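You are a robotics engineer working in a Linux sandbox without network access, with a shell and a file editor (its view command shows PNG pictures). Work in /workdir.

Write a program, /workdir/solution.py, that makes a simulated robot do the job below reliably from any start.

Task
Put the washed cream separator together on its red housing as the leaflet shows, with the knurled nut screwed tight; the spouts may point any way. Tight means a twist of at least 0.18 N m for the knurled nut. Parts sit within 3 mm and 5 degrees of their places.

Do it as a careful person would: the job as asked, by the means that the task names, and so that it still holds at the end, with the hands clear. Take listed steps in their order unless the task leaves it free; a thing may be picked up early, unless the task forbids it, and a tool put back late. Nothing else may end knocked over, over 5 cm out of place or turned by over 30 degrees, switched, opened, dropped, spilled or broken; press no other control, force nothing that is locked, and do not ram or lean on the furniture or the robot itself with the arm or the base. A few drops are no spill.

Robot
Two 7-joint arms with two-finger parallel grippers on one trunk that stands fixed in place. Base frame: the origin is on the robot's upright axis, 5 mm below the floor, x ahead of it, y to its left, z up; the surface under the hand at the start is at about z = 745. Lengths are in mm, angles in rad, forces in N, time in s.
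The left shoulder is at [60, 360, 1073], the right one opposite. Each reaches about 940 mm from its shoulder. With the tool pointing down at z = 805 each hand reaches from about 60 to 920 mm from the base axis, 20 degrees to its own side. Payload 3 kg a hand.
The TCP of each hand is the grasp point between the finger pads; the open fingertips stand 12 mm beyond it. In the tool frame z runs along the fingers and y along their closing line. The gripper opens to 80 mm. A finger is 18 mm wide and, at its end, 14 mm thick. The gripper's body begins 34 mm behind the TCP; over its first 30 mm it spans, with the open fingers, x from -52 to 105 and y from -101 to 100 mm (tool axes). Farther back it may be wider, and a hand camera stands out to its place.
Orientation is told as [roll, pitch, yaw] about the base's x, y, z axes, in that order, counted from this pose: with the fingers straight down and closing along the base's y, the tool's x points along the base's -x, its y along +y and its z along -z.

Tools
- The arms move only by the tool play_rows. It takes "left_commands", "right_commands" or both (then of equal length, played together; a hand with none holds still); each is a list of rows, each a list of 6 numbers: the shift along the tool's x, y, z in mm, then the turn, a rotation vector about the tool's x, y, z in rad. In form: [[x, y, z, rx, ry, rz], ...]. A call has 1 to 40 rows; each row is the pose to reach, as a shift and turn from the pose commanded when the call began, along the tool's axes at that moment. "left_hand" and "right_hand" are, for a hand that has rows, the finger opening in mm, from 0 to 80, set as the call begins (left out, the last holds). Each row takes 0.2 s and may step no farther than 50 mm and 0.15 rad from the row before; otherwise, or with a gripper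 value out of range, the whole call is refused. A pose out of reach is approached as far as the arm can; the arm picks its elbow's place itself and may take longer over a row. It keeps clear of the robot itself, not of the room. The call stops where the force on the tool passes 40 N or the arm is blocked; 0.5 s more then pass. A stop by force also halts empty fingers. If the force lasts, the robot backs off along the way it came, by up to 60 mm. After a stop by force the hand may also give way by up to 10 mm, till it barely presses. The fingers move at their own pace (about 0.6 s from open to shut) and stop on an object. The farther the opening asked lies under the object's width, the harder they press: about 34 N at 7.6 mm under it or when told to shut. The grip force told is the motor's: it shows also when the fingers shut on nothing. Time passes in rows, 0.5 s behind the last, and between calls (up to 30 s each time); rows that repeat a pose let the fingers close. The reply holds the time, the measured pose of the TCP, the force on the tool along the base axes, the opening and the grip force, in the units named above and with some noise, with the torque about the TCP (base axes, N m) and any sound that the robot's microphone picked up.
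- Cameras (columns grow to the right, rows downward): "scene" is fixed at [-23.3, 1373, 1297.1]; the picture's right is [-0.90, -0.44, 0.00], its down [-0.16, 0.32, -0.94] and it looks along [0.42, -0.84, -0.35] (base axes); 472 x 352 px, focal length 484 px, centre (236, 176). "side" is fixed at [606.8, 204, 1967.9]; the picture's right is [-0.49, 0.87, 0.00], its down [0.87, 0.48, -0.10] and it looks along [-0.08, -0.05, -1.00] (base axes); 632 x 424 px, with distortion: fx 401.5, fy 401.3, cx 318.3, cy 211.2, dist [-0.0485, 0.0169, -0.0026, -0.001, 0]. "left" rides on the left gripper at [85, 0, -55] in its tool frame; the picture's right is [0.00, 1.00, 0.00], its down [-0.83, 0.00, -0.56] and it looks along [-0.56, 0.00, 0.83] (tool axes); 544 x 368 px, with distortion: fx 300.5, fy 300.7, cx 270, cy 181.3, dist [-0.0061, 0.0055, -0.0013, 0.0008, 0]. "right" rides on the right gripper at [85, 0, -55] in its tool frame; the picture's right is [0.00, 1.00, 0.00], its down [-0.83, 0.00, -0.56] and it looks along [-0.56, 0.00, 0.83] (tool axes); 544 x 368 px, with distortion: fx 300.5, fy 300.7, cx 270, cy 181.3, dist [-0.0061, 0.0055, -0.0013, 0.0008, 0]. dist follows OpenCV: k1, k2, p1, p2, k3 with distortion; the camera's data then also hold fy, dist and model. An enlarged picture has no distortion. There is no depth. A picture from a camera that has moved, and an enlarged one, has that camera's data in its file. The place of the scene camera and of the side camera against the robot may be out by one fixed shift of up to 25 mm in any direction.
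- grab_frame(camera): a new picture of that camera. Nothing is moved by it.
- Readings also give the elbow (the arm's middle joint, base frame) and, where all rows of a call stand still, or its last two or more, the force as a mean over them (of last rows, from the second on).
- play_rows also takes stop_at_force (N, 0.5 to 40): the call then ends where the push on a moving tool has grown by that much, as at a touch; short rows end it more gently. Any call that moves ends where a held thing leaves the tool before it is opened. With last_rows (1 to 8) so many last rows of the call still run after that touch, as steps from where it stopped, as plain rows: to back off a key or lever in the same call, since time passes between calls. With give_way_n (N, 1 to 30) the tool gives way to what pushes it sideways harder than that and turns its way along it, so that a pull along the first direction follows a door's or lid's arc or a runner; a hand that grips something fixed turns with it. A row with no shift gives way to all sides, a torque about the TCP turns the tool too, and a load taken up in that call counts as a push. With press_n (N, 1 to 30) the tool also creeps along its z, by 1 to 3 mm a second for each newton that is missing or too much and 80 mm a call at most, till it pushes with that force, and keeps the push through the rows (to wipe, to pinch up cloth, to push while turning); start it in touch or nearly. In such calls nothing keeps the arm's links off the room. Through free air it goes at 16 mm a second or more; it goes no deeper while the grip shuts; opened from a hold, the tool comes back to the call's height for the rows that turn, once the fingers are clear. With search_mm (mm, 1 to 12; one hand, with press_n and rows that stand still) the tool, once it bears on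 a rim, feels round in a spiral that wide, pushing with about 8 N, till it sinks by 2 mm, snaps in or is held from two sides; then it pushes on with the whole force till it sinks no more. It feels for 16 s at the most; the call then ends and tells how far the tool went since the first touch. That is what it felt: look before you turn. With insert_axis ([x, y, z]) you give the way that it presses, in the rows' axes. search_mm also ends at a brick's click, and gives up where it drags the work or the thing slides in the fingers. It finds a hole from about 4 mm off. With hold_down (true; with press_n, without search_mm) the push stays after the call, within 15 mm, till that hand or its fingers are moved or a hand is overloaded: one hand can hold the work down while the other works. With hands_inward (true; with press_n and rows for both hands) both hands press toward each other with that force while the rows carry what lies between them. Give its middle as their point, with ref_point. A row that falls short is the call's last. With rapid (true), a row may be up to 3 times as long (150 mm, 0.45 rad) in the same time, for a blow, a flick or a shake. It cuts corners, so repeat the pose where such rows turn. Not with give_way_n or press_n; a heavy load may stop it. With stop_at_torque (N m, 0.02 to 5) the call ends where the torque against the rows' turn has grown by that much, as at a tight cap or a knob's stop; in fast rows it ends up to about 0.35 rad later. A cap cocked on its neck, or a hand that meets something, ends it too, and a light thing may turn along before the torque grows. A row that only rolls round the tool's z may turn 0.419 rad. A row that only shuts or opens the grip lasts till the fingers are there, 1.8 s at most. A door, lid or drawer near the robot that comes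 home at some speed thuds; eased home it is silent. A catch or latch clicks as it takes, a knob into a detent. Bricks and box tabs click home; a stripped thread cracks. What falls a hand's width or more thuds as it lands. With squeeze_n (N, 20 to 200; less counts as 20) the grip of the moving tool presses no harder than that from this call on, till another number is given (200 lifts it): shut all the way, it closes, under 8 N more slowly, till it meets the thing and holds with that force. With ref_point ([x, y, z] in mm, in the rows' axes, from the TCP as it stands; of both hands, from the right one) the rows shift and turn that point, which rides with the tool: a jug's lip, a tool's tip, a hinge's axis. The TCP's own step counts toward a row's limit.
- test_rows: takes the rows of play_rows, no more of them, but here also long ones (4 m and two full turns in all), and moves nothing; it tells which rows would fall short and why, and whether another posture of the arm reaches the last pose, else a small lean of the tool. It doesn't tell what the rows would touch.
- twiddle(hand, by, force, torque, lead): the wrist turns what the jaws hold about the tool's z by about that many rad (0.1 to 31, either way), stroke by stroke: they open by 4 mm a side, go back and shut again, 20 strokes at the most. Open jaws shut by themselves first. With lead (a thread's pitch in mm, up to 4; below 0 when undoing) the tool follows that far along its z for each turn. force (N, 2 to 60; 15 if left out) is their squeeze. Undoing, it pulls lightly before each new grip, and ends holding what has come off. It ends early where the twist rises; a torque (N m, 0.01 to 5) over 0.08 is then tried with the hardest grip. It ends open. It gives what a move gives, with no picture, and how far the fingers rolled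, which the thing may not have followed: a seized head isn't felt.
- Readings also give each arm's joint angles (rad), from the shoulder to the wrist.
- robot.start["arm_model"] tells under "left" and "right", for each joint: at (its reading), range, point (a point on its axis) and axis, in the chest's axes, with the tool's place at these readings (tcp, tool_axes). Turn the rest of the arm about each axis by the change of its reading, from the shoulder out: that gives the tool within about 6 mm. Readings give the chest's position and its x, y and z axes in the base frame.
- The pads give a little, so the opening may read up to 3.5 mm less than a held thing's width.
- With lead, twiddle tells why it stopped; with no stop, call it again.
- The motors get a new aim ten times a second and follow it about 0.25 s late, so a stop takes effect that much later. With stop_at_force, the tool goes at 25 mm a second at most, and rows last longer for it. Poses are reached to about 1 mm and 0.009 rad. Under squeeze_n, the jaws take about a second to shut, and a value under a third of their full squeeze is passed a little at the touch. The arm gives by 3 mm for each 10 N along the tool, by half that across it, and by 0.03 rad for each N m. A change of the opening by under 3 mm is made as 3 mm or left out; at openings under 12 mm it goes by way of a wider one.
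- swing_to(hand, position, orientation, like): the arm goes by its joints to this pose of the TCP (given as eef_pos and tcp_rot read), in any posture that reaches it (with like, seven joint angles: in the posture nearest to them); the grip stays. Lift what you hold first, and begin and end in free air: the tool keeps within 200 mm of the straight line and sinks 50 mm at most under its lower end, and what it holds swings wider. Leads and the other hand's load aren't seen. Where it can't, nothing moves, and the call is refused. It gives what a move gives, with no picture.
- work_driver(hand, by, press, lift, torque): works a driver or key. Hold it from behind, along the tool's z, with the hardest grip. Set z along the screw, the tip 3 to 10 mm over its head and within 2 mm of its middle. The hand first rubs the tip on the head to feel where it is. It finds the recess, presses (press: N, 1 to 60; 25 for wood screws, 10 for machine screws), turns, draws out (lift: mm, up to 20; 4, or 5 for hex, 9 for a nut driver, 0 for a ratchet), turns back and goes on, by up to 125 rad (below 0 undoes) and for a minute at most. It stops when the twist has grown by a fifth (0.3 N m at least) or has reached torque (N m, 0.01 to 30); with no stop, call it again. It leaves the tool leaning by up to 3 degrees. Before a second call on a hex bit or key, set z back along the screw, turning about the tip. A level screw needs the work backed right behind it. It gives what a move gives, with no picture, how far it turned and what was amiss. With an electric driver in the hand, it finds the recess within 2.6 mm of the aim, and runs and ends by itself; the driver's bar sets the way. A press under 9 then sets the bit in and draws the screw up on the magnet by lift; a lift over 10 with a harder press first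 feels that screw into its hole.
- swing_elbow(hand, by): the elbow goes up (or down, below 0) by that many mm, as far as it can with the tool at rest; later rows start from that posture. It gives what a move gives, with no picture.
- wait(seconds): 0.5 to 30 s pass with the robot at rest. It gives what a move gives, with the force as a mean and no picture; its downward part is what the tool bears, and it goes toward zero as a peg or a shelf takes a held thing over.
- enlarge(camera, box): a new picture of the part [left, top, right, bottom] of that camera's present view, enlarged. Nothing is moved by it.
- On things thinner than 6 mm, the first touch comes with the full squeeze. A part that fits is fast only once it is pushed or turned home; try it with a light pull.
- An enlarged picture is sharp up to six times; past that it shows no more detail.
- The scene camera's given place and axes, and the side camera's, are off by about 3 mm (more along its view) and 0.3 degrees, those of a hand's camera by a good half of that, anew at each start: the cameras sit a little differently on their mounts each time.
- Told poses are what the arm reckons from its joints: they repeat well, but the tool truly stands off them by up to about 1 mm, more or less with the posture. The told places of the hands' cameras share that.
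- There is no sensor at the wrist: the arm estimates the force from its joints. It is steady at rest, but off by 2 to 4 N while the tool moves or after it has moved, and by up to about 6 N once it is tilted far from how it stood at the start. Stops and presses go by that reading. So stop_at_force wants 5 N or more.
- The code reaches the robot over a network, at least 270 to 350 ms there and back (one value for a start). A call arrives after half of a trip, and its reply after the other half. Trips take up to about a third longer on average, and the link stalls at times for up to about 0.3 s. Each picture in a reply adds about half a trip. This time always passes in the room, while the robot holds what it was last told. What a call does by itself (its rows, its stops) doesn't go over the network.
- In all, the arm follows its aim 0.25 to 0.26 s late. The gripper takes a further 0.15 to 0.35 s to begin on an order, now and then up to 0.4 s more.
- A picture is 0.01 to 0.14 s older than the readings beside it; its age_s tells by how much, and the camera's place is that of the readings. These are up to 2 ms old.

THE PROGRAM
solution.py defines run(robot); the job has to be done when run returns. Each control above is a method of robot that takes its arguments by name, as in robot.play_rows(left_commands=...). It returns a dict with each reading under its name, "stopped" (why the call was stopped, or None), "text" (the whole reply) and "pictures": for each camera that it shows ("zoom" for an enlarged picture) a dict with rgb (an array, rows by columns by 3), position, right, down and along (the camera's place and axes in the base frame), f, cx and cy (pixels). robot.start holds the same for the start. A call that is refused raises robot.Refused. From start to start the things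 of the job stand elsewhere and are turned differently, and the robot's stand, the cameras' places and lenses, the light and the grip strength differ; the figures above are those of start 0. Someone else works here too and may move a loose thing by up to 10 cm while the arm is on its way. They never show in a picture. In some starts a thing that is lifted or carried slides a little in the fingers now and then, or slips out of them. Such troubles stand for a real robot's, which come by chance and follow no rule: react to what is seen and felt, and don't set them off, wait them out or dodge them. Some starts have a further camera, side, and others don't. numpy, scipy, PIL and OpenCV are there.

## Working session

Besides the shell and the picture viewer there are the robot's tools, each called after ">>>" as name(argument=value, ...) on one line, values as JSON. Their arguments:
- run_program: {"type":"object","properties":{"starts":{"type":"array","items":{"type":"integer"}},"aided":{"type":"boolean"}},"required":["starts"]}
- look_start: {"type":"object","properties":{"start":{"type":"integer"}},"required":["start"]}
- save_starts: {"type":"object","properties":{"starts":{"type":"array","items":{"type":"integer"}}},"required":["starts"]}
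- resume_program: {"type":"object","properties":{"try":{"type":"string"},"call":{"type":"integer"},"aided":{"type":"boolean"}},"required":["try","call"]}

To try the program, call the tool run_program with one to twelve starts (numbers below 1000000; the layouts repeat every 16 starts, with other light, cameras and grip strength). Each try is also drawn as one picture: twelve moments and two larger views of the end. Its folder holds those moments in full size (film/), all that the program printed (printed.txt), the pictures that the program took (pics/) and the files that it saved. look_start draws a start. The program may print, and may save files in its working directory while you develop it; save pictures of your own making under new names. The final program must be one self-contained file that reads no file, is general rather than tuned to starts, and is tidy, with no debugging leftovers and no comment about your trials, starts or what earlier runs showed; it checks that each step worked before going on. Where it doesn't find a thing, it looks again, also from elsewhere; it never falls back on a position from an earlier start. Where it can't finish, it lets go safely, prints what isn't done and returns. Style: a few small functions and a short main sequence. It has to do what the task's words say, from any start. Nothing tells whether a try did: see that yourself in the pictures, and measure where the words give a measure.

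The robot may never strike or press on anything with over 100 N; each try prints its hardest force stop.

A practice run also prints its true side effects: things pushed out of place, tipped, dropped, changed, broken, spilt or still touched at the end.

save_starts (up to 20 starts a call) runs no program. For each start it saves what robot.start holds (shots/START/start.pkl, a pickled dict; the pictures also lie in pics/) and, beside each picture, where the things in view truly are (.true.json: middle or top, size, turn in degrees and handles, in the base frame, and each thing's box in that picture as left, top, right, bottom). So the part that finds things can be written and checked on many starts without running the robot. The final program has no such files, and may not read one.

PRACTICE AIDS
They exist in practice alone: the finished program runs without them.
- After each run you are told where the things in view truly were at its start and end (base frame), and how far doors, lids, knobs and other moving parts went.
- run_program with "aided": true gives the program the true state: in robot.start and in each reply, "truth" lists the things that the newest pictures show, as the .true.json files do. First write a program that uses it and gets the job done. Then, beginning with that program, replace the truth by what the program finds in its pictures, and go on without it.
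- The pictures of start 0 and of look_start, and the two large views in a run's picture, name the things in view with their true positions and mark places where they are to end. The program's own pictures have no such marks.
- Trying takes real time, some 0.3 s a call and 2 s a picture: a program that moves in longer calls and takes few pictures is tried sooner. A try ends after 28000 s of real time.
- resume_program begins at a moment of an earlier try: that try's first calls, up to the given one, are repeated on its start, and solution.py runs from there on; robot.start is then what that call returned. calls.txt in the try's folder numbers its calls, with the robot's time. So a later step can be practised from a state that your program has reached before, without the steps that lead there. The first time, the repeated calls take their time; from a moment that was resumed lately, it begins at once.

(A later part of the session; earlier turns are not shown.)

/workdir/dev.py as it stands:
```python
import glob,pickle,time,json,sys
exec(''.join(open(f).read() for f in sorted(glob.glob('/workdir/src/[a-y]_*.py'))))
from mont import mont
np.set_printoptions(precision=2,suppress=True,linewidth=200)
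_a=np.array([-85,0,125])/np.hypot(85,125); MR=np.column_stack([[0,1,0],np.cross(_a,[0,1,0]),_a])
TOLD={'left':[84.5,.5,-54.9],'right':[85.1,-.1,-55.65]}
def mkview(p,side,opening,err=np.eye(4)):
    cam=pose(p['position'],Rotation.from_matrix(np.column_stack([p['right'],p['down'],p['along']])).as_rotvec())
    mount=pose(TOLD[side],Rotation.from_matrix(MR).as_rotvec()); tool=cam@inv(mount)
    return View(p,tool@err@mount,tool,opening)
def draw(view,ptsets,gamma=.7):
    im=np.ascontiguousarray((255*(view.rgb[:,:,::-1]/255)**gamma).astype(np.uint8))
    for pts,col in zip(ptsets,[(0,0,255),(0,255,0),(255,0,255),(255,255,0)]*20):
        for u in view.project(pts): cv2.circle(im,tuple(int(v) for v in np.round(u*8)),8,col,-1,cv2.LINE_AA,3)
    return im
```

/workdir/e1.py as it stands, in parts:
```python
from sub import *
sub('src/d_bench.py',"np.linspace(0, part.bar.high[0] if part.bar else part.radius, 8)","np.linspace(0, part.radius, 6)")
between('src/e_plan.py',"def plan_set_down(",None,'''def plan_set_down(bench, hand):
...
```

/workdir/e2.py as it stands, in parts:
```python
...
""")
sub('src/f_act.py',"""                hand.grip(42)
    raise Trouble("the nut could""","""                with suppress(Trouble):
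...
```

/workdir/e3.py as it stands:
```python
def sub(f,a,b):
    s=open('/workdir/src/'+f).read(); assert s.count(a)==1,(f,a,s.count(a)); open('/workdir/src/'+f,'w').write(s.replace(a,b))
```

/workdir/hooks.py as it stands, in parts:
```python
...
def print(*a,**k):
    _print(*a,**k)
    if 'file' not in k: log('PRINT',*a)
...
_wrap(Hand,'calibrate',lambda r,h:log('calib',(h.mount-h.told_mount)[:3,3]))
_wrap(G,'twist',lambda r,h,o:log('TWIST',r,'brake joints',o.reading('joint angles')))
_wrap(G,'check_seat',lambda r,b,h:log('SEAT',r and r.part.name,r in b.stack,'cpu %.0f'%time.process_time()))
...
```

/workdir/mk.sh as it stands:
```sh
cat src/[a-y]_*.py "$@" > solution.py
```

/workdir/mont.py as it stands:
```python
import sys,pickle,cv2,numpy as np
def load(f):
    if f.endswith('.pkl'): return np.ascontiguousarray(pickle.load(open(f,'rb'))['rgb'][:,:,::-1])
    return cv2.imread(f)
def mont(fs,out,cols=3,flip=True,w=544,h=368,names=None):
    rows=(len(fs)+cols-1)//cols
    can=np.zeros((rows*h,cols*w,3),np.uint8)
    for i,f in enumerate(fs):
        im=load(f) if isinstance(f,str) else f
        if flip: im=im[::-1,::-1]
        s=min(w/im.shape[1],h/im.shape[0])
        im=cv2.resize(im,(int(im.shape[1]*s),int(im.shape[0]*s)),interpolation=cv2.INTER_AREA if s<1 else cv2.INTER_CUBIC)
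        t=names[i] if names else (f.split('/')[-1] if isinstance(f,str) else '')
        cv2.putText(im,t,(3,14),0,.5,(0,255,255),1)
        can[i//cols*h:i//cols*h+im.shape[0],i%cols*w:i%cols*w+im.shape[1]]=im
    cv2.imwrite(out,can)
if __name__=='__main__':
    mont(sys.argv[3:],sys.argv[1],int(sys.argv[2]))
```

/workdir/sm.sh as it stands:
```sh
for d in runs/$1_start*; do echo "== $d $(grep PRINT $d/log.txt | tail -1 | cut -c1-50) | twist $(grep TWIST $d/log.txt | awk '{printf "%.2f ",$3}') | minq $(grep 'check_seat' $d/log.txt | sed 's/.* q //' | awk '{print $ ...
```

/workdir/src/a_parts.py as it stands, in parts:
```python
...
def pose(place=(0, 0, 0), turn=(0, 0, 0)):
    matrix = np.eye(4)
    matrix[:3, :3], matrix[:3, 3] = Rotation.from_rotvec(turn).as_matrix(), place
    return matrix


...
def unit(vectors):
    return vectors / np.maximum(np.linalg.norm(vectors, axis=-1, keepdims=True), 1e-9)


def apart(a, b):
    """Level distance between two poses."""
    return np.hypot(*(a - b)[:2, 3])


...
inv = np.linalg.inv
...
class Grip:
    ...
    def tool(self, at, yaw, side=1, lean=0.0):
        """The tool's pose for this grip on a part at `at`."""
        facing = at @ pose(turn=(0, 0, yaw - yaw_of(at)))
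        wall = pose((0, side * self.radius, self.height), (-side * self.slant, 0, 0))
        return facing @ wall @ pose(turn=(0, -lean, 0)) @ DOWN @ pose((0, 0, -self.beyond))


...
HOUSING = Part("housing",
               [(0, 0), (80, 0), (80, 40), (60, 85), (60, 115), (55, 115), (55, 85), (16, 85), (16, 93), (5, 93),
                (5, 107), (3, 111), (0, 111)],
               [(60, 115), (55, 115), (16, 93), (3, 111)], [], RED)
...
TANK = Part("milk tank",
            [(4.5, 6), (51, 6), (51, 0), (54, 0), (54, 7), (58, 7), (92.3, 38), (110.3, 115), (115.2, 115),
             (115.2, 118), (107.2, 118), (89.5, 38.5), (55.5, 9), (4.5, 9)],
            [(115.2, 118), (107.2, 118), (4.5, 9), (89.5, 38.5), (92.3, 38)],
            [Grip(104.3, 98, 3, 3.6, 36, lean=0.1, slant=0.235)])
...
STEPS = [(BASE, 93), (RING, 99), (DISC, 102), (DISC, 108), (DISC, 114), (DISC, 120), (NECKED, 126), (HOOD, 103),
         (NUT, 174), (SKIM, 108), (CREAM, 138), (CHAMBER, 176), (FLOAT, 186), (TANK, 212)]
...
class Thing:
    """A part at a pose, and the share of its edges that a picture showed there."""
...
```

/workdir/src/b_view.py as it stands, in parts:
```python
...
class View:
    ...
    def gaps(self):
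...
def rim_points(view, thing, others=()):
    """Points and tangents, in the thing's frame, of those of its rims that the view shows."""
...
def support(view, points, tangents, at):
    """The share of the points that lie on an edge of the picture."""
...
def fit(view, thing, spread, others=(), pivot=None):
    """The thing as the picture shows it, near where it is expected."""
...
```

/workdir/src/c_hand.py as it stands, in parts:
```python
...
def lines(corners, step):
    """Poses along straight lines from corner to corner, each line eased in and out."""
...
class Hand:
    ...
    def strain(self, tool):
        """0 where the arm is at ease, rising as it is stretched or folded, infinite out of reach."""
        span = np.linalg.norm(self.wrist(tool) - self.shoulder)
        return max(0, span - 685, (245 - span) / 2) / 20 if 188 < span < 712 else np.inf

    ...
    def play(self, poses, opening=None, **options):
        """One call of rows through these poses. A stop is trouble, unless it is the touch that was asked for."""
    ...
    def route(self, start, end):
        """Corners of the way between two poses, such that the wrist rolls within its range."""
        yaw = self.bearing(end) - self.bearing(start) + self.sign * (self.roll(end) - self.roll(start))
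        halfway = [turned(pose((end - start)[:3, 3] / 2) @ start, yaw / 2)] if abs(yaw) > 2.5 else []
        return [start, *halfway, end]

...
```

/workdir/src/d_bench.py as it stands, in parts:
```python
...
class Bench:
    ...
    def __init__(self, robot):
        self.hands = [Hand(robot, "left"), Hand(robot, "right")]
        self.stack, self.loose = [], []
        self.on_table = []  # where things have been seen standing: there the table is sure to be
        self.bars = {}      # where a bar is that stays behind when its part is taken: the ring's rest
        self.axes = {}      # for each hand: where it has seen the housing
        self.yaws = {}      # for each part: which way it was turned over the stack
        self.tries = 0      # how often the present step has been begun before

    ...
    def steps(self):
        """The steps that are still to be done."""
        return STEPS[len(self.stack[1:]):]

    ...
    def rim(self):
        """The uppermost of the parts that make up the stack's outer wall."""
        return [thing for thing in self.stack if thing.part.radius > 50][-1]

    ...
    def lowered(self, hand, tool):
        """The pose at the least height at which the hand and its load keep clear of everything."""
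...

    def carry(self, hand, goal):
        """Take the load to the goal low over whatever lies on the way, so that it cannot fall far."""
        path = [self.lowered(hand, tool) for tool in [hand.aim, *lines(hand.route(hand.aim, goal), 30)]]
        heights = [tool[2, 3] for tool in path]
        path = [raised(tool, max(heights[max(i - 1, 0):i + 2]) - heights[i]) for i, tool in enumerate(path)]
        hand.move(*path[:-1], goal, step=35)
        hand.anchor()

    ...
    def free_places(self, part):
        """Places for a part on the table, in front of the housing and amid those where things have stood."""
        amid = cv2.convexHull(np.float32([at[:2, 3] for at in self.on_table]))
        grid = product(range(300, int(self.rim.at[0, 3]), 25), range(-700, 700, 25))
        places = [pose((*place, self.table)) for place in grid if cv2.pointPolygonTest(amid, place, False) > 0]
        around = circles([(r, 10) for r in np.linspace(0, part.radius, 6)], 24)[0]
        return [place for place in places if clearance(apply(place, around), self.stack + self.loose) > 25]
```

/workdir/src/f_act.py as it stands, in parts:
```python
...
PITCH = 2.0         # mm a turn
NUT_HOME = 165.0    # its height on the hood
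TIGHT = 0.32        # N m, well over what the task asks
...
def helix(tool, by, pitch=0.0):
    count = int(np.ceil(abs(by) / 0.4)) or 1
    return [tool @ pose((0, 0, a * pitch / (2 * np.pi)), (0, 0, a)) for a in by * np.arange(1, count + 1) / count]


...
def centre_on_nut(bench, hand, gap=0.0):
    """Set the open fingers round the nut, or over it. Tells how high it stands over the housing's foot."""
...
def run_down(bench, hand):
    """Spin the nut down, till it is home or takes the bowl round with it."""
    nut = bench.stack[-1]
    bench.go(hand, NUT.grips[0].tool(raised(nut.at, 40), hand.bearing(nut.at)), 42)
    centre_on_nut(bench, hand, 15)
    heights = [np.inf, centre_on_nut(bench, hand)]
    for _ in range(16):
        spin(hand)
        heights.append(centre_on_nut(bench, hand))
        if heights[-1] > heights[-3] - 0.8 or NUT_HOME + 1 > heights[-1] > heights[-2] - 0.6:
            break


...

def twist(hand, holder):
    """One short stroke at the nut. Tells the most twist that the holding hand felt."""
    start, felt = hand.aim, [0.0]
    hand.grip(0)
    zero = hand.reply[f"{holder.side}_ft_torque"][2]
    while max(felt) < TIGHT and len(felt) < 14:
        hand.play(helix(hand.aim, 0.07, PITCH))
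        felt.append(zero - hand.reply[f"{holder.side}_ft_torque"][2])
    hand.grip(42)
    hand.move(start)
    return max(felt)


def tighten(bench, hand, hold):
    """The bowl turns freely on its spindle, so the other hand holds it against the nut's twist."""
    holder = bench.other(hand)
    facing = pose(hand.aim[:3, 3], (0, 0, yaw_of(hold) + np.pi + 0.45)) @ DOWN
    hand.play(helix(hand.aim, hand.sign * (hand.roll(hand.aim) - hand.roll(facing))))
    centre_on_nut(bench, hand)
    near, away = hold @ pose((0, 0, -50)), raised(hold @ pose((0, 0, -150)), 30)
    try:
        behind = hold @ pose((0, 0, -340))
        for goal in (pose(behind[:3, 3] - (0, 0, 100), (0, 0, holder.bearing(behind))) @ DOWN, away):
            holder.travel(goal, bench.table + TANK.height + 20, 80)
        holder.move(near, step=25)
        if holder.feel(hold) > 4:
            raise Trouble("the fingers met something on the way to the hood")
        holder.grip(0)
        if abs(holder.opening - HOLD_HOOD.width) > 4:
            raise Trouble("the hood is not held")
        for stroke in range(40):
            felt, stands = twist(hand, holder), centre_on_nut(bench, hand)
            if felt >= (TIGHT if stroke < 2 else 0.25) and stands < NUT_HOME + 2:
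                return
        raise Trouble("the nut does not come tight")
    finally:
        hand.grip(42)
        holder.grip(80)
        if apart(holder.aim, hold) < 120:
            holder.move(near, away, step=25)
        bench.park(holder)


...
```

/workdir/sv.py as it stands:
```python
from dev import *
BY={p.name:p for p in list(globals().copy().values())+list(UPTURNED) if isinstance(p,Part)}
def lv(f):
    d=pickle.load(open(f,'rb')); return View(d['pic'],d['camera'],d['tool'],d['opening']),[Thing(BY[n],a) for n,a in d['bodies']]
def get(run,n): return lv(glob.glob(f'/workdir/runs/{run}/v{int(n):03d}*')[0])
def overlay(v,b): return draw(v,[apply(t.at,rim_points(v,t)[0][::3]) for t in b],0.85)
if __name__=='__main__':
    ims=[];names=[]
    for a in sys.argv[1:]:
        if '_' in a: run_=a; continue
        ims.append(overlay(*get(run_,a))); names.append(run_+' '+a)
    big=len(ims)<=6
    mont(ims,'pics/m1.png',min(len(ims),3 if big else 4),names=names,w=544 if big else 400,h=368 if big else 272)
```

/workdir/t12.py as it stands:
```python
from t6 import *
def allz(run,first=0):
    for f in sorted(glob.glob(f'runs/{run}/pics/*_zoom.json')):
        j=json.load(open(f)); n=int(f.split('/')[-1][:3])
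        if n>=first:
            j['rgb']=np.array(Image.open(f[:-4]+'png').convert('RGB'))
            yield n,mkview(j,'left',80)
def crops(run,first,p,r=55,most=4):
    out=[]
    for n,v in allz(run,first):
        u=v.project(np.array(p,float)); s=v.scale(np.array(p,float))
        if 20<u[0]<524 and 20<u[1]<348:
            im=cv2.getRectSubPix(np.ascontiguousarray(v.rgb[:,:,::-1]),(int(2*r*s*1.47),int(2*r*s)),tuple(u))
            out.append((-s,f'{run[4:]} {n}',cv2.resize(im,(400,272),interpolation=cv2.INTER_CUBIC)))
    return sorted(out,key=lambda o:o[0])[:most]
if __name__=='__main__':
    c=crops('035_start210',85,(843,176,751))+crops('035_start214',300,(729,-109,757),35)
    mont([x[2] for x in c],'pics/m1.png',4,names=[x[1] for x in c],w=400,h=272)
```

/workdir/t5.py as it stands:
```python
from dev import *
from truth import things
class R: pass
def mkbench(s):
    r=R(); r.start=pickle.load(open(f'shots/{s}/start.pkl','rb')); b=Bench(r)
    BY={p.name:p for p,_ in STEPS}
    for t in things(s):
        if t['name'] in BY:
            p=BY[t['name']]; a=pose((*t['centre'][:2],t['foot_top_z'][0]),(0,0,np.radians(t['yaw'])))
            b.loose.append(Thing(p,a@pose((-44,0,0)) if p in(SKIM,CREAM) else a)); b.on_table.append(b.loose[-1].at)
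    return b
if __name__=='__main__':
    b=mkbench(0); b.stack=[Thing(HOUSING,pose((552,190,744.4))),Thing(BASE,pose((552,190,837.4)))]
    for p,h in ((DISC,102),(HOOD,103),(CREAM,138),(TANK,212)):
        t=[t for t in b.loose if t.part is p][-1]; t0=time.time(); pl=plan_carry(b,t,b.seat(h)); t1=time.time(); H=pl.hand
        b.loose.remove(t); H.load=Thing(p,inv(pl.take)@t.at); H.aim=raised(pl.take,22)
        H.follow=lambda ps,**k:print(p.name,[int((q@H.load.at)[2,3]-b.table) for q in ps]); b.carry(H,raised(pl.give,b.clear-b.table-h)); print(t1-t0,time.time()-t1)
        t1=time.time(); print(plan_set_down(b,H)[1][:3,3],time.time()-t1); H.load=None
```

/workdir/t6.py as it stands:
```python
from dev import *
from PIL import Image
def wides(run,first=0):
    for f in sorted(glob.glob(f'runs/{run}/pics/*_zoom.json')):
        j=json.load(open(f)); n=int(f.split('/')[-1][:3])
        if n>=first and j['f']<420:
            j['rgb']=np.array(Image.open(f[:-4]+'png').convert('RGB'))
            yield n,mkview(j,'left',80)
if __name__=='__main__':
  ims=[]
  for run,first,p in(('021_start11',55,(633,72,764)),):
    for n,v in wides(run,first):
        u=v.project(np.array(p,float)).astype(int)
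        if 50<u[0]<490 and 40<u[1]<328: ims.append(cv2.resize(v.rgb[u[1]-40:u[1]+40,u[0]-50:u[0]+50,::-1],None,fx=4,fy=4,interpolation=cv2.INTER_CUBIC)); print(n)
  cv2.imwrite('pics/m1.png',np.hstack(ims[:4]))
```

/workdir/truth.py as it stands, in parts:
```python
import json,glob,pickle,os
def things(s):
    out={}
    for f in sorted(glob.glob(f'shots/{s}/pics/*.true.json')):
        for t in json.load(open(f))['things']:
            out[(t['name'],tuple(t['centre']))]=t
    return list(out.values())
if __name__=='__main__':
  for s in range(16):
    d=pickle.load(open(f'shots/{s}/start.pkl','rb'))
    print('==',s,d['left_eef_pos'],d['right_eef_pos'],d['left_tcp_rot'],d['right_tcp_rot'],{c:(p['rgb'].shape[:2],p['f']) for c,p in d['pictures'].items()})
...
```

View /workdir/runs/032_start52/film.png

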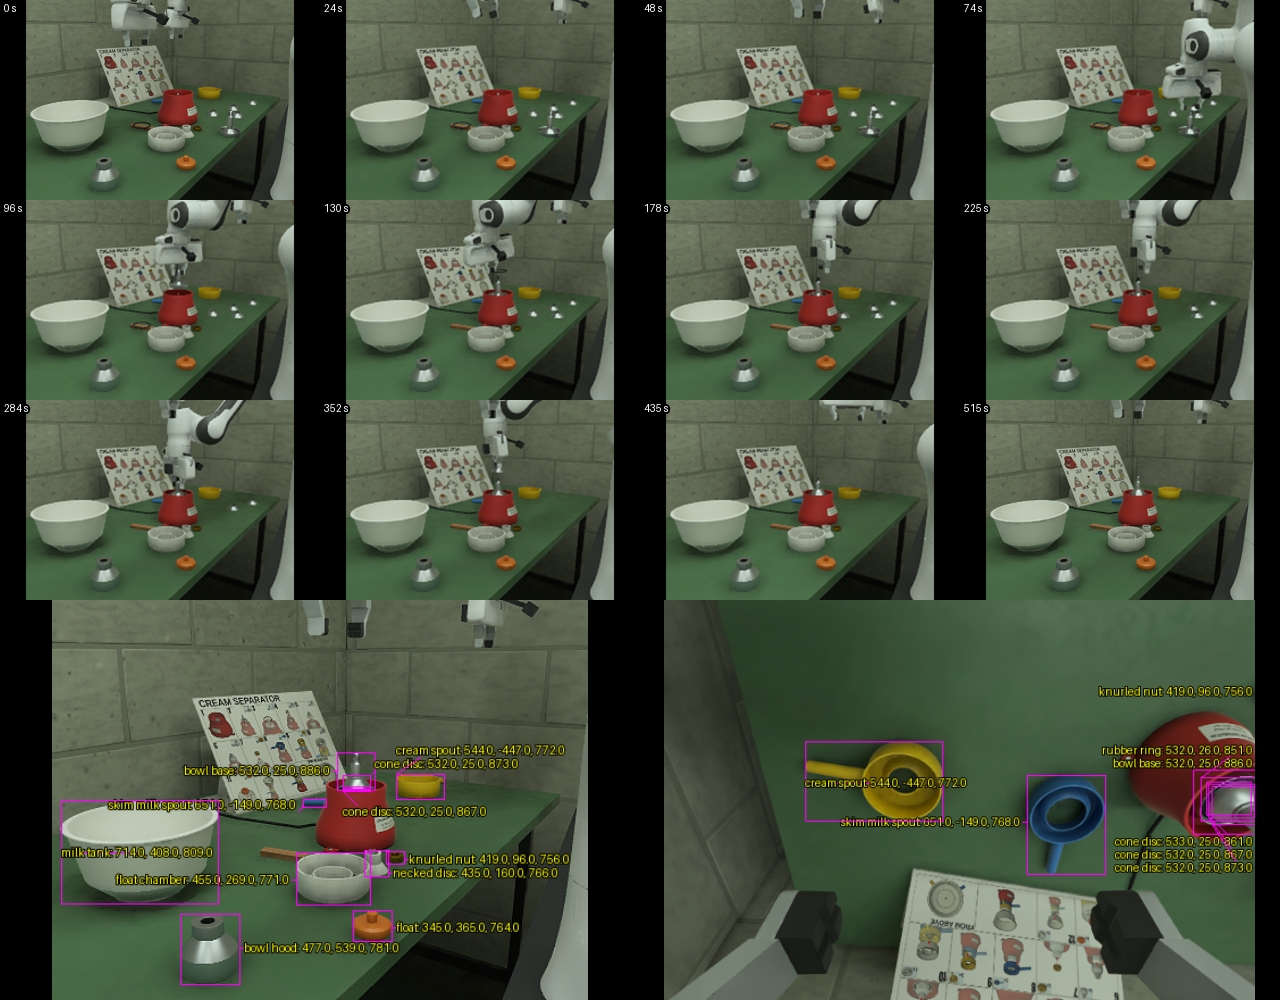

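```bash
cd /workdir && cat > t17.py <<'E'
from t5 import *
import re
from collections import defaultdict
A=defaultdict(list)
for s in range(16):
    b=mkbench(s); z=min(t.at[2,3] for t in b.loose)
    run=[r for r in sorted(glob.glob('runs/02[1-8]_start*')) if int(r.split('start')[1])%16==s][-1]
    l=[l for l in open(run+'/log.txt') if 'follow_rim' in l and 'housing' in l][0]
    hx=np.array(re.findall(r'\[([^\]]*)\]',l)[0].split(),float)
    b.stack=[Thing(HOUSING,pose((*hx[:2],z)))]; b.on_table.append(b.rim.at)
    hull=cv2.convexHull(np.float32([at[:2, 3] for at in b.on_table]))
    for i,(p,h) in enumerate(STEPS):
        t=min((t for t in b.loose if t.part is p),key=lambda t:apart(t.at,b.rim.at)); b.loose.remove(t)
        a,g=t.at[:2,3],hx[:2]; n=unit(g-a)[::-1]*(1,-1); res=[]
        for bul in (0,25,-25,50,-50,75,-75,100,-100,130,-130):
            u=np.linspace(0,1,60)[:,None]; P=a+(g-a)*u+n*bul*np.sin(np.pi*u); d=np.linalg.norm(np.gradient(P,axis=0),axis=1)
            over=np.array([any(np.hypot(*(q-o.at[:2,3]))<p.radius+o.part.radius-10 for o in b.loose) for q in P])
            off=np.array([cv2.pointPolygonTest(hull,tuple(map(float,q)),True)<-5 for q in P])
            res.append((d@(1+4*over+8*off),d.sum(),d@over,bul))
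        A[p.name].append((*res[0][1:3],*min(res)[1:3]))
for k,v in A.items(): print(k,np.mean(v,0))
E
python3 t17.py
```

```text
bowl base [176.98   0.   176.98   0.  ]
rubber ring [186.41   6.35 188.11   0.  ]
cone disc [341.74  37.67 350.03   2.45]
necked disc [192.38   4.15 193.82   0.  ]
bowl hood [466.12 103.4  487.67   6.6 ]
knurled nut [249.12   3.61 249.41   0.  ]
skim milk spout [209.87   0.   209.87   0.  ]
cream spout [426.87   0.   426.87   0.  ]
float chamber [221.95   0.   221.95   0.  ]
float [374.98   0.   374.98   0.  ]
milk tank [421.21   0.   421.21   0.  ]
```

```bash
cd /workdir && python3 - <<'E'
from e3 import sub
sub('d_bench.py','''    def carry(self, hand, goal):
        """Take the load to the goal low over whatever lies on the way, so that it cannot fall far."""
        path = [self.lowered(hand, tool) for tool in [hand.aim, *lines(hand.route(hand.aim, goal), 30)]]
''','''    def over_table(self, at):
        """Whether a place lies amid those where things have stood: there the table is sure to be."""
        amid = cv2.convexHull(np.float32([place[:2, 3] for place in self.on_table]))
        return cv2.pointPolygonTest(amid, at[:2, 3].tolist(), False) >= 0

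    def hazard(self, hand, tool):
        """How bad a pose is for carrying: over another thing, off the table, or hard to reach."""
        at, radius = tool @ hand.load.at, hand.load.part.radius
        over_thing = any(apart(at, thing.at) < radius + thing.part.radius for thing in self.loose)
        return over_thing + 2 * (not self.over_table(at)) + min(hand.strain(tool), 5)

    def carry(self, hand, goal):
        """Take the load to the goal, round or low over whatever lies on the way, so that a fall does no harm."""
        straight, ways = [hand.aim, *lines(hand.route(hand.aim, goal), 30)], []
        aside = unit(np.cross((goal - hand.aim)[:3, 3], (0, 0, 1)))
        for bulge in range(-100, 101, 25):
            shifts = bulge * np.sin(np.linspace(0, np.pi, len(straight)))
            bent = [pose(aside * shift) @ tool for shift, tool in zip(shifts, straight)]
            ways.append((sum(self.hazard(hand, tool) for tool in bent) + (bulge / 80) ** 2, bent))
        path = [self.lowered(hand, tool) for tool in min(ways, key=lambda way: way[0])[1]]
''')
sub('d_bench.py','''        """Places for a part on the table, in front of the housing and amid those where things have stood."""
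        amid = cv2.convexHull(np.float32([at[:2, 3] for at in self.on_table]))
        grid = product(range(300, int(self.rim.at[0, 3]), 25), range(-700, 700, 25))
        places = [pose((*place, self.table)) for place in grid if cv2.pointPolygonTest(amid, place, False) > 0]
''','''        """Places for a part on the table, in front of the housing."""
        grid = product(range(300, int(self.rim.at[0, 3]), 25), range(-700, 700, 25), [self.table])
        places = filter(self.over_table, map(pose, grid))
''')
sub('d_bench.py',"# where things have been seen standing: there the table is sure to be","# where things have been seen standing")
sub('f_act.py','''def twist(hand, holder):
    """One short stroke at the nut. Tells the most twist that the holding hand felt."""''','''def twist(hand, holder, step):
    """One short stroke at the nut, in steps. Tells the most twist that the holding hand felt."""''')
sub('f_act.py','''    while max(felt) < TIGHT and len(felt) < 14:
        hand.play(helix(hand.aim, 0.07, PITCH))''','''    while max(felt) < TIGHT and len(felt) * step < 0.95:
        hand.play(helix(hand.aim, step, PITCH))''')
sub('f_act.py','''    centre_on_nut(bench, hand)
    near, away''','''    stands = centre_on_nut(bench, hand)
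    near, away''')
sub('f_act.py','''        for stroke in range(40):
            felt, stands = twist(hand, holder), centre_on_nut(bench, hand)
''','''        for stroke in range(50):
            felt = twist(hand, holder, 0.07 if stands < NUT_HOME + 1.5 else 0.3)
            stands = centre_on_nut(bench, hand)
''')
E
sh mk.sh hooks.py
```

```text
(no output)
```

>>> run_program(starts=[300,303,305,307], aided=true)

```text
start 300: the program crashed; ended at 642 s after 357 calls; force stops 0; side effects: none; picture: runs/046_start300/film.png
truly, at the start (base frame, mm): bowl base middle [604.0, -1.0, 783.0], turned -164.0 degrees; rubber ring middle [819.0, 109.0, 754.0], turned -107.0 degrees; cone disc middle [556.0, -173.0, 750.0], turned 96.0 degrees; cone disc middle [593.0, -286.0, 750.0], turned 95.0 degrees; cone disc middle [586.0, -478.0, 750.0], turned -61.0 degrees; cone disc middle [609.0, -362.0, 750.0], turned -84.0 degrees; necked disc middle [703.0, -223.0, 757.0], turned 7.0 degrees; bowl hood middle [518.0, 404.0, 772.0], turned 81.0 degrees; skim milk spout middle [876.0, -137.0, 759.0], turned 100.0 degrees; cream spout middle [761.0, -410.0, 763.0], turned 103.0 degrees; float chamber middle [559.0, 128.0, 762.0], turned 6.0 degrees; float middle [550.0, 301.0, 755.0], turned 151.0 degrees; milk tank middle [773.0, 365.0, 799.0], turned -77.0 degrees; knurled nut middle [885.0, -324.0, 746.0], turned 85.0 degrees; ring rest middle [819.0, 109.0, 746.0], turned -17.0 degrees
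truly, at the end (base frame, mm): bowl base middle [747.0, -14.0, 876.0], turned 72.0 degrees; rubber ring middle [747.0, -14.0, 841.0], turned 140.0 degrees; cone disc middle [748.0, -14.0, 858.0], turned 23.0 degrees; cone disc middle [747.0, -13.0, 870.0], turned -137.0 degrees; cone disc middle [747.0, -13.0, 864.0], turned -174.0 degrees; necked disc middle [748.0, -14.0, 883.0], turned -94.0 degrees; bowl hood middle [747.0, -14.0, 875.0], turned -71.0 degrees; skim milk spout middle [876.0, -137.0, 759.0], turned 100.0 degrees; cream spout middle [761.0, -410.0, 763.0], turned 103.0 degrees; float chamber middle [559.0, 128.0, 762.0], turned 6.0 degrees; float middle [550.0, 301.0, 755.0], turned 151.0 degrees; milk tank middle [773.0, 365.0, 799.0], turned -77.0 degrees; knurled nut middle [747.0, -14.0, 912.0], turned -33.0 degrees; ring rest middle [819.0, 109.0, 746.0], turned -17.0 degrees
Traceback (most recent call last):
  File "solution.py", line 1358, in run
    assemble(bench)
    ~~~~~~~~^^^^^^^
  File "solution.py", line 1348, in assemble
    screw_tight(bench)
    ~~~~~~~~~~~^^^^^^^
  File "solution.py", line 1202, in screw_tight
    return tighten(bench, hand, holds[choice % len(holds)])
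  File "solution.py", line 1180, in tighten
    felt = twist(hand, holder, 0.07 if stands < NUT_HOME + 1.5 else 0.3)
  File "solution.py", line 1383, in g
    after(r,*a,**k); return r
    ~~~~~^^^^^^^^^^
TypeError: <lambda>() takes 3 positional arguments but 4 were given

start 303: the program crashed; ended at 692 s after 354 calls; force stops 0; side effects: none; picture: runs/046_start303/film.png
truly, at the start (base frame, mm): bowl base middle [570.0, 71.0, 774.0], turned 137.0 degrees; rubber ring middle [875.0, 243.0, 745.0], turned -94.0 degrees; cone disc middle [607.0, -68.0, 740.0], turned 139.0 degrees; cone disc middle [588.0, -183.0, 740.0], turned -74.0 degrees; cone disc middle [670.0, -310.0, 740.0], turned -72.0 degrees; cone disc middle [644.0, -443.0, 740.0], turned -167.0 degrees; necked disc middle [687.0, -156.0, 747.0], turned -123.0 degrees; bowl hood middle [541.0, 356.0, 762.0], turned 123.0 degrees; skim milk spout middle [875.0, -192.0, 749.0], turned -84.0 degrees; cream spout middle [782.0, -310.0, 753.0], turned 96.0 degrees; float chamber middle [707.0, 176.0, 752.0], turned 128.0 degrees; float middle [534.0, 470.0, 745.0], turned 8.0 degrees; milk tank middle [775.0, 455.0, 790.0], turned -128.0 degrees; knurled nut middle [781.0, -176.0, 737.0], turned -84.0 degrees
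truly, at the end (base frame, mm): bowl base middle [770.0, 37.0, 867.0], turned -101.0 degrees; rubber ring middle [770.0, 37.0, 832.0], turned 21.0 degrees; cone disc middle [770.0, 37.0, 842.0], turned -104.0 degrees; cone disc middle [771.0, 37.0, 848.0], turned 66.0 degrees; cone disc middle [771.0, 37.0, 854.0], turned 70.0 degrees; cone disc middle [771.0, 37.0, 860.0], turned -13.0 degrees; necked disc middle [771.0, 37.0, 873.0], turned 2.0 degrees; bowl hood middle [771.0, 36.0, 865.0], turned -147.0 degrees; skim milk spout middle [875.0, -192.0, 749.0], turned -84.0 degrees; cream spout middle [782.0, -310.0, 753.0], turned 96.0 degrees; float chamber middle [707.0, 176.0, 752.0], turned 128.0 degrees; float middle [534.0, 470.0, 745.0], turned 8.0 degrees; milk tank middle [775.0, 455.0, 790.0], turned -128.0 degrees; knurled nut middle [770.0, 37.0, 903.0], turned -1.0 degrees; ring rest middle [874.0, 242.0, 737.0], turned -4.0 degrees; leaflet middle [1094.0, -168.0, 864.0], turned -93.0 degrees
knurled nut: the knurled nut is no longer where it was
Traceback (most recent call last):
  File "solution.py", line 1358, in run
    assemble(bench)
    ~~~~~~~~^^^^^^^
  File "solution.py", line 1348, in assemble
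    screw_tight(bench)
    ~~~~~~~~~~~^^^^^^^
  File "solution.py", line 1202, in screw_tight
    return tighten(bench, hand, holds[choice % len(holds)])
  File "solution.py", line 1180, in tighten
    felt = twist(hand, holder, 0.07 if stands < NUT_HOME + 1.5 else 0.3)
  File "solution.py", line 1383, in g
    after(r,*a,**k); return r
    ~~~~~^^^^^^^^^^
TypeError: <lambda>() takes 3 positional arguments but 4 were given

start 305: the program crashed; ended at 615 s after 347 calls; force stops 0; side effects: none; picture: runs/046_start305/film.png
truly, at the start (base frame, mm): bowl base middle [305.0, 0.0, 786.0], turned -92.0 degrees; rubber ring middle [689.0, 98.0, 757.0], turned -109.0 degrees; cone disc middle [400.0, -112.0, 753.0], turned 55.0 degrees; cone disc middle [288.0, -156.0, 753.0], turned -45.0 degrees; cone disc middle [335.0, -322.0, 753.0], turned -84.0 degrees; cone disc middle [342.0, -448.0, 753.0], turned -12.0 degrees; necked disc middle [574.0, -74.0, 760.0], turned 95.0 degrees; bowl hood middle [292.0, 378.0, 775.0], turned 102.0 degrees; skim milk spout middle [539.0, -226.0, 762.0], turned -92.0 degrees; cream spout middle [512.0, -446.0, 766.0], turned 149.0 degrees; float chamber middle [292.0, 175.0, 765.0], turned 29.0 degrees; float middle [301.0, 478.0, 758.0], turned -28.0 degrees; milk tank middle [501.0, 400.0, 802.0], turned -95.0 degrees; knurled nut middle [363.0, -221.0, 749.0], turned -106.0 degrees; ring rest middle [689.0, 98.0, 749.0], turned -19.0 degrees; leaflet middle [769.0, -288.0, 876.0], turned -94.0 degrees
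truly, at the end (base frame, mm): bowl base middle [469.0, 16.0, 879.0], turned 95.0 degrees; rubber ring middle [469.0, 16.0, 844.0], turned 55.0 degrees; cone disc middle [469.0, 16.0, 855.0], turned -175.0 degrees; cone disc middle [470.0, 16.0, 861.0], turned 168.0 degrees; cone disc middle [470.0, 16.0, 867.0], turned 138.0 degrees; cone disc middle [470.0, 16.0, 873.0], turned -126.0 degrees; necked disc middle [469.0, 16.0, 886.0], turned -133.0 degrees; bowl hood middle [469.0, 16.0, 878.0], turned -113.0 degrees; skim milk spout middle [539.0, -226.0, 762.0], turned -92.0 degrees; cream spout middle [512.0, -446.0, 766.0], turned 149.0 degrees; float chamber middle [292.0, 175.0, 765.0], turned 29.0 degrees; float middle [301.0, 478.0, 758.0], turned -28.0 degrees; milk tank middle [501.0, 400.0, 802.0], turned -95.0 degrees; knurled nut middle [469.0, 16.0, 915.0], turned 71.0 degrees; ring rest middle [688.0, 99.0, 749.0], turned -20.0 degrees; leaflet middle [769.0, -288.0, 876.0], turned -94.0 degrees
Traceback (most recent call last):
  File "solution.py", line 1358, in run
    assemble(bench)
    ~~~~~~~~^^^^^^^
  File "solution.py", line 1348, in assemble
    screw_tight(bench)
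    ~~~~~~~~~~~^^^^^^^
  File "solution.py", line 1202, in screw_tight
    return tighten(bench, hand, holds[choice % len(holds)])
  File "solution.py", line 1180, in tighten
    felt = twist(hand, holder, 0.07 if stands < NUT_HOME + 1.5 else 0.3)
  File "solution.py", line 1383, in g
    after(r,*a,**k); return r
    ~~~~~^^^^^^^^^^
TypeError: <lambda>() takes 3 positional arguments but 4 were given

start 307: the program crashed; ended at 642 s after 352 calls; force stops 0; side effects: none; picture: runs/046_start307/film.png
truly, at the start (base frame, mm): bowl base middle [567.0, -136.0, 774.0], turned 31.0 degrees; rubber ring middle [828.0, -7.0, 746.0], turned -67.0 degrees; cone disc middle [582.0, -300.0, 741.0], turned -2.0 degrees; cone disc middle [477.0, -238.0, 741.0], turned 27.0 degrees; cone disc middle [495.0, -458.0, 741.0], turned -164.0 degrees; cone disc middle [484.0, -623.0, 741.0], turned -79.0 degrees; necked disc middle [682.0, -293.0, 748.0], turned -164.0 degrees; bowl hood middle [605.0, 297.0, 763.0], turned -81.0 degrees; skim milk spout middle [788.0, -401.0, 750.0], turned -96.0 degrees; cream spout middle [669.0, -458.0, 754.0], turned 86.0 degrees; float chamber middle [565.0, 29.0, 753.0], turned -176.0 degrees; float middle [633.0, 174.0, 746.0], turned -76.0 degrees; milk tank middle [869.0, 254.0, 790.0], turned -64.0 degrees; knurled nut middle [564.0, -554.0, 737.0], turned 160.0 degrees; ring rest middle [828.0, -7.0, 737.0], turned 23.0 degrees
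truly, at the end (base frame, mm): bowl base middle [717.0, -114.0, 867.0], turned -59.0 degrees; rubber ring middle [717.0, -114.0, 833.0], turned -97.0 degrees; cone disc middle [718.0, -114.0, 843.0], turned -74.0 degrees; cone disc middle [717.0, -114.0, 849.0], turned -55.0 degrees; cone disc middle [718.0, -114.0, 855.0], turned 142.0 degrees; cone disc middle [718.0, -114.0, 861.0], turned -112.0 degrees; necked disc middle [718.0, -114.0, 874.0], turned 95.0 degrees; bowl hood middle [718.0, -113.0, 866.0], turned 166.0 degrees; skim milk spout middle [788.0, -401.0, 750.0], turned -96.0 degrees; cream spout middle [669.0, -458.0, 754.0], turned 86.0 degrees; float chamber middle [565.0, 29.0, 753.0], turned -176.0 degrees; float middle [633.0, 174.0, 746.0], turned -76.0 degrees; milk tank middle [869.0, 254.0, 790.0], turned -64.0 degrees; knurled nut middle [717.0, -114.0, 903.0], turned 85.0 degrees; ring rest middle [827.0, -7.0, 737.0], turned 23.0 degrees; leaflet middle [1030.0, -387.0, 864.0], turned -92.0 degrees
Traceback (most recent call last):
  File "solution.py", line 1358, in run
    assemble(bench)
    ~~~~~~~~^^^^^^^
  File "solution.py", line 1348, in assemble
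    screw_tight(bench)
    ~~~~~~~~~~~^^^^^^^
  File "solution.py", line 1202, in screw_tight
    return tighten(bench, hand, holds[choice % len(holds)])
  File "solution.py", line 1180, in tighten
    felt = twist(hand, holder, 0.07 if stands < NUT_HOME + 1.5 else 0.3)
  File "solution.py", line 1383, in g
    after(r,*a,**k); return r
    ~~~~~^^^^^^^^^^
TypeError: <lambda>() takes 3 positional arguments but 4 were given
```

```bash
cd /workdir && sed -i "s/lambda r,h,o:log('TWIST',r,'brake joints',o.reading('joint angles'))/lambda r,h,o,s:log('TWIST',r,s)/" hooks.py && sh mk.sh hooks.py; for s in 300 303 305; do grep centre_on runs/046_start$s/log.txt | sed 's/.*nut \[//; s/\].*//' | awk '{printf "%s ",$3}'; echo; done; ls runs/045_start307/pics/*.png | tail -22 | xargs -n1 basename | tr '\n' ' '; tail -75 runs/045_start307/calls.txt | awk '{printf "%s:%s:%s ",$1,$2,substr($4,1,2)}'; python3 mont.py pics/m1.png 5 $(ls runs/045_start307/pics/*.png | tail -15); python3 -c "
import cv2;i=cv2.imread('/workdir/pics/m1.png');cv2.imwrite('/workdir/pics/m1.png',cv2.resize(i,None,fx=.6,fy=.6,interpolation=cv2.INTER_AREA))"
```

```text
915.3 915.6 913.9 912.7 911.2 909.7 908.5 906.8 905.3 905.5 905.4 
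906.1 906.6 904.6 903.4 901.9 900.4 898.8 897.4 895.9 896. 896.4 
918.4 918.8 917.4 916. 914.2 913. 911.4 909.6 908.6 908.6 908.7 
468_zoom.png 470_zoom.png 474_zoom.png 476_zoom.png 486_zoom.png 488_zoom.png 493_zoom.png 496_zoom.png 498_zoom.png 502_zoom.png 504_zoom.png 512_zoom.png 514_zoom.png 519_zoom.png 522_zoom.png 527_zoom.png 529_zoom.png 539_zoom.png 542_zoom.png 543_zoom.png 549_zoom.png 550_zoom.png 421:760.3:pl 422:760.6:en 423:762.5:pl 424:763.8:pl 425:765.0:pl 426:766.3:pl 427:768.9:pl 428:770.2:pl 429:771.5:pl 430:773.2:pl 431:775.3:pl 432:775.6:en 433:780.6:pl 434:781.0:en 435:782.6:pl 436:783.8:pl 437:785.1:pl 438:787.5:pl 439:787.9:en 440:789.6:pl 441:791.5:pl 442:791.8:en 443:793.7:pl 444:794.0:en 445:796.3:pl 446:798.5:pl 447:798.9:en 448:803.5:pl 449:803.9:en 450:805.7:pl 451:807.0:pl 452:808.2:pl 453:809.5:pl 454:811.8:pl 455:813.7:pl 456:815.8:pl 457:816.1:en 458:822.0:pl 459:822.3:en 460:824.0:pl 461:825.3:pl 462:826.5:pl 463:830.7:pl 464:831.1:en 465:833.0:pl 466:834.9:pl 467:835.3:en 468:838.9:pl 469:840.7:sw 470:844.5:pl 471:844.9:en 472:849.0:pl 473:849.4:en 474:851.7:pl 475:853.0:pl 476:854.2:pl 477:855.5:pl 478:858.8:pl 479:860.0:pl 480:861.3:pl 481:863.2:pl 482:865.2:pl 483:865.6:en 484:872.5:pl 485:874.0:pl 486:874.4:en 487:876.2:en 488:880.1:pl 489:882.2:pl 490:884.7:pl 491:887.2:pl 492:887.5:en 493:888.1:en 494:892.4:pl 495:894.3:sw 
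```

View /workdir/pics/m1.png

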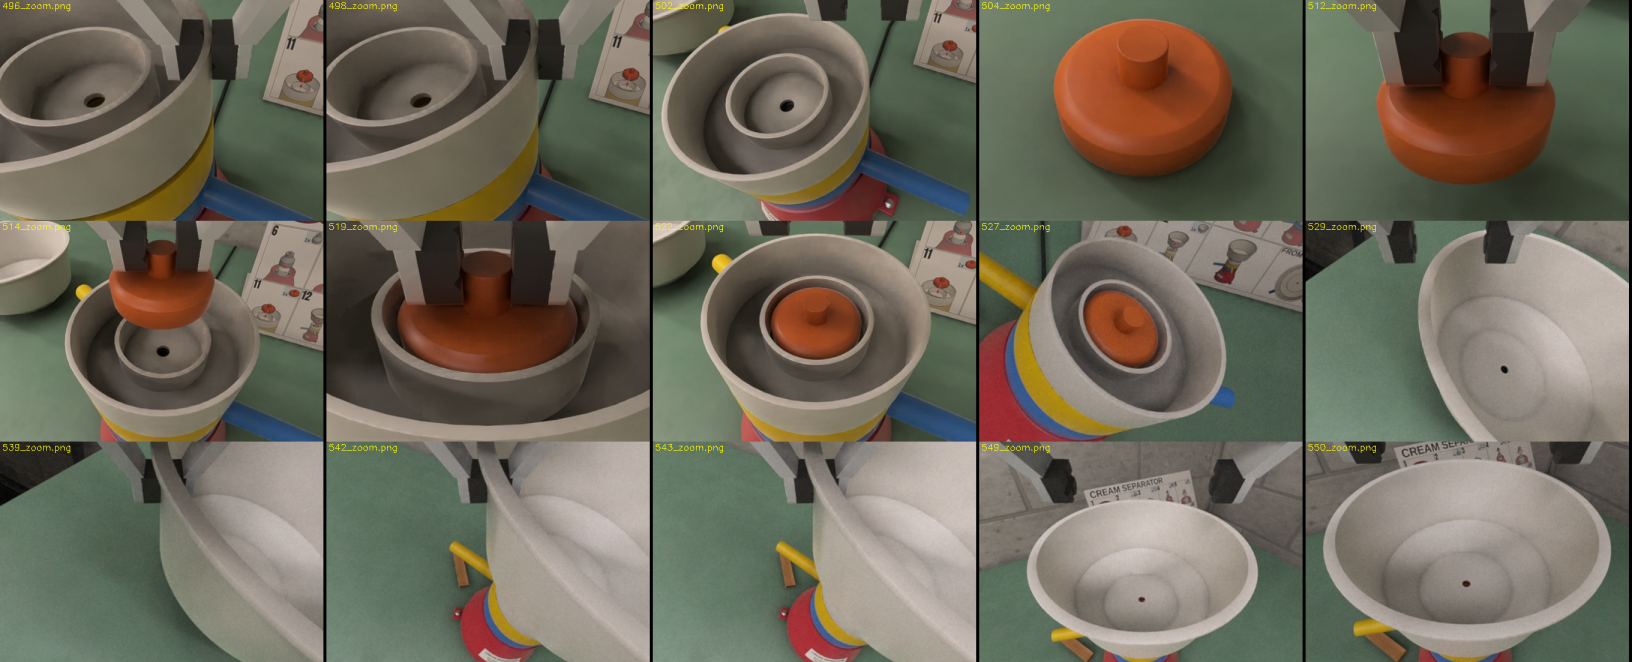

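```bash
cd /workdir && cat > t18.py <<'E'
import re,glob,sys,numpy as np
from collections import defaultdict
D=defaultdict(dict)
for f in sum((glob.glob(p) for p in sys.argv[1:]),[]):
    for l in open(f):
        m=re.match(r'\s*\d+\s+v(\d+) (\S+) ([a-z ]+) \[.* q (\S+)',l)
        if m and 'examine' not in m[2]:
            k=(m[2].split('<')[0],m[3]); key=(f.split('/')[1],m[1]); D[k][key]=max(D[k].get(key,0),float(m[4]))
for k in sorted(D):
    v=np.sort(list(D[k].values())); print(k,len(v),'med %.2f'%np.median(v),v[:7])
E
python3 t18.py 'runs/02[5-8]*/log.txt' 'runs/03[0-3]*/log.txt' 'runs/046*/log.txt'
cat > t19.py <<'E'
from t12 import *
from sv import overlay
V=dict(allz('045_start307',529)); ims=[]
for n in (539,542,543):
    v=V[n]; best=None
    for side in (1,-1):
      for lean in (0,.1,-.1):
        at=v.tool@inv(TANK.grips[0].tool(pose(),0,side,lean))
        s=fit(v,Thing(TANK,at),(3,3,3,.03,.03,0),pivot=(inv(at)@v.tool)[:3,3])
        if not best or s.support>best.support: best=s
    p,t=rim_points(v,best); r=np.round(np.hypot(*p[:,:2].T),1)
    print(n,v.f,best.support,[(x,(r==x).sum(),round(support(v,np.tile(p[r==x],(20,1)),np.tile(t[r==x],(20,1)),best.at),2)) for x in set(r)])
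    e=(v.gaps.reshape(8,-1,544).min(0)==0); ims+=[overlay(v,[best]),np.uint8(np.dstack([e]*3)*255)]
mont(ims[::2]+ims[1::2],'pics/m1.png',3)
E
python3 t19.py
```

```text
('approach', 'bowl base') 35 med 0.86 [0.79 0.79 0.81 0.81 0.82 0.83 0.84]
('approach', 'bowl hood') 43 med 0.97 [0.87 0.88 0.88 0.9  0.9  0.9  0.91]
('approach', 'cone disc') 164 med 0.95 [0.   0.   0.02 0.03 0.04 0.06 0.08]
('approach', 'cream spout') 83 med 0.97 [0.89 0.89 0.9  0.9  0.9  0.9  0.9 ]
('approach', 'float') 25 med 0.97 [0.89 0.91 0.92 0.92 0.95 0.95 0.97]
('approach', 'float chamber') 26 med 0.98 [0.05 0.92 0.93 0.94 0.95 0.96 0.97]
('approach', 'knurled nut') 80 med 0.98 [0.04 0.55 0.59 0.61 0.62 0.64 0.65]
('approach', 'milk tank') 25 med 0.95 [0.87 0.89 0.9  0.91 0.91 0.91 0.92]
('approach', 'necked disc') 32 med 0.99 [0.08 0.95 0.97 0.97 0.98 0.99 0.99]
('approach', 'rubber ring') 34 med 1.00 [0.86 0.93 0.99 0.99 0.99 0.99 0.99]
('approach', 'skim milk spout') 26 med 0.99 [0.96 0.98 0.98 0.98 0.99 0.99 0.99]
('centre_on_nut', 'knurled nut') 358 med 0.99 [0.94 0.94 0.95 0.95 0.95 0.95 0.95]
('check_seat', 'bowl base') 34 med 0.95 [0.88 0.89 0.9  0.9  0.92 0.92 0.92]
('check_seat', 'bowl hood') 31 med 0.89 [0.79 0.81 0.83 0.83 0.85 0.85 0.86]
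('check_seat', 'cone disc') 146 med 0.82 [0.51 0.54 0.56 0.57 0.57 0.59 0.59]
('check_seat', 'cream spout') 81 med 0.97 [0.9  0.9  0.91 0.91 0.91 0.91 0.92]
('check_seat', 'float') 25 med 0.94 [0.82 0.86 0.86 0.87 0.87 0.89 0.9 ]
('check_seat', 'float chamber') 25 med 0.95 [0.83 0.84 0.89 0.9  0.92 0.92 0.92]
('check_seat', 'knurled nut') 40 med 0.86 [0.63 0.65 0.65 0.66 0.66 0.66 0.66]
('check_seat', 'milk tank') 25 med 0.93 [0.72 0.86 0.87 0.9  0.9  0.9  0.91]
('check_seat', 'necked disc') 37 med 0.92 [0.75 0.76 0.8  0.8  0.84 0.84 0.85]
('check_seat', 'rubber ring') 36 med 0.86 [0.75 0.76 0.77 0.8  0.81 0.81 0.81]
('check_seat', 'skim milk spout') 26 med 0.97 [0.93 0.95 0.95 0.95 0.95 0.95 0.96]
('follow_rim', 'cream spout') 50 med 0.95 [0.81 0.84 0.85 0.87 0.88 0.89 0.9 ]
('follow_rim', 'float chamber') 100 med 0.43 [0. 0. 0. 0. 0. 0. 0.]
('follow_rim', 'housing') 380 med 0.97 [0.85 0.85 0.86 0.86 0.86 0.87 0.88]
('follow_rim', 'skim milk spout') 163 med 0.92 [0.36 0.42 0.54 0.57 0.6  0.62 0.77]
('look_at_load', 'bowl base') 102 med 0.89 [0.68 0.71 0.73 0.73 0.76 0.77 0.77]
('look_at_load', 'bowl hood') 93 med 0.95 [0.8  0.81 0.82 0.84 0.85 0.86 0.86]
('look_at_load', 'cone disc') 408 med 0.94 [0.61 0.67 0.7  0.73 0.74 0.74 0.75]
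('look_at_load', 'cream spout') 402 med 0.98 [0.82 0.84 0.84 0.85 0.88 0.9  0.91]
('look_at_load', 'float') 75 med 0.95 [0.87 0.87 0.88 0.88 0.89 0.89 0.9 ]
('look_at_load', 'float chamber') 125 med 0.95 [0.83 0.84 0.87 0.88 0.88 0.89 0.89]
('look_at_load', 'knurled nut') 103 med 0.99 [0.87 0.88 0.89 0.89 0.89 0.91 0.91]
('look_at_load', 'milk tank') 125 med 0.87 [0.74 0.74 0.75 0.75 0.76 0.78 0.78]
('look_at_load', 'necked disc') 93 med 0.95 [0.84 0.86 0.86 0.88 0.88 0.88 0.89]
('look_at_load', 'rubber ring') 102 med 0.96 [0.9  0.9  0.91 0.91 0.91 0.91 0.91]
('look_at_load', 'skim milk spout') 130 med 0.98 [0.8  0.82 0.85 0.86 0.87 0.87 0.9 ]
('scan', 'bowl base') 57 med 0.76 [0.29 0.3  0.3  0.31 0.32 0.33 0.33]
('scan', 'bowl hood') 233 med 0.27 [0.12 0.14 0.15 0.15 0.15 0.15 0.15]
('scan', 'cone disc') 402 med 0.47 [0.13 0.15 0.16 0.17 0.18 0.18 0.19]
('scan', 'cream spout') 56 med 0.98 [0.95 0.95 0.96 0.96 0.96 0.96 0.97]
('scan', 'float') 63 med 0.46 [0.23 0.24 0.25 0.26 0.26 0.26 0.27]
('scan', 'float chamber') 130 med 0.65 [0.24 0.25 0.25 0.27 0.28 0.28 0.29]
('scan', 'housing') 30 med 0.97 [0.94 0.95 0.95 0.95 0.96 0.96 0.96]
('scan', 'knurled nut') 53 med 0.90 [0.3  0.82 0.83 0.83 0.83 0.84 0.84]
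('scan', 'milk tank') 31 med 0.95 [0.86 0.89 0.91 0.91 0.92 0.92 0.93]
('scan', 'necked disc') 338 med 0.52 [0.13 0.14 0.18 0.19 0.19 0.2  0.2 ]
('scan', 'rubber ring') 238 med 0.42 [0.19 0.2  0.22 0.22 0.23 0.23 0.23]
('scan', 'skim milk spout') 48 med 0.99 [0.7  0.72 0.85 0.86 0.93 0.93 0.94]
539 300.1 0.7868852459016393 [(np.float64(107.2), np.int64(30), 0.93), (np.float64(89.5), np.int64(31), 0.9), (np.float64(115.2), np.int64(32), 0.69), (np.float64(92.3), np.int64(29), 1.0)]
542 300.1 0.5371900826446281 [(np.float64(107.2), np.int64(31), 0.48), (np.float64(89.5), np.int64(29), 1.0), (np.float64(115.2), np.int64(32), 0.34), (np.float64(92.3), np.int64(29), 0.59)]
543 300.1 0.5371900826446281 [(np.float64(107.2), np.int64(31), 0.35), (np.float64(89.5), np.int64(30), 1.0), (np.float64(115.2), np.int64(31), 0.45), (np.float64(92.3), np.int64(29), 0.55)]
```

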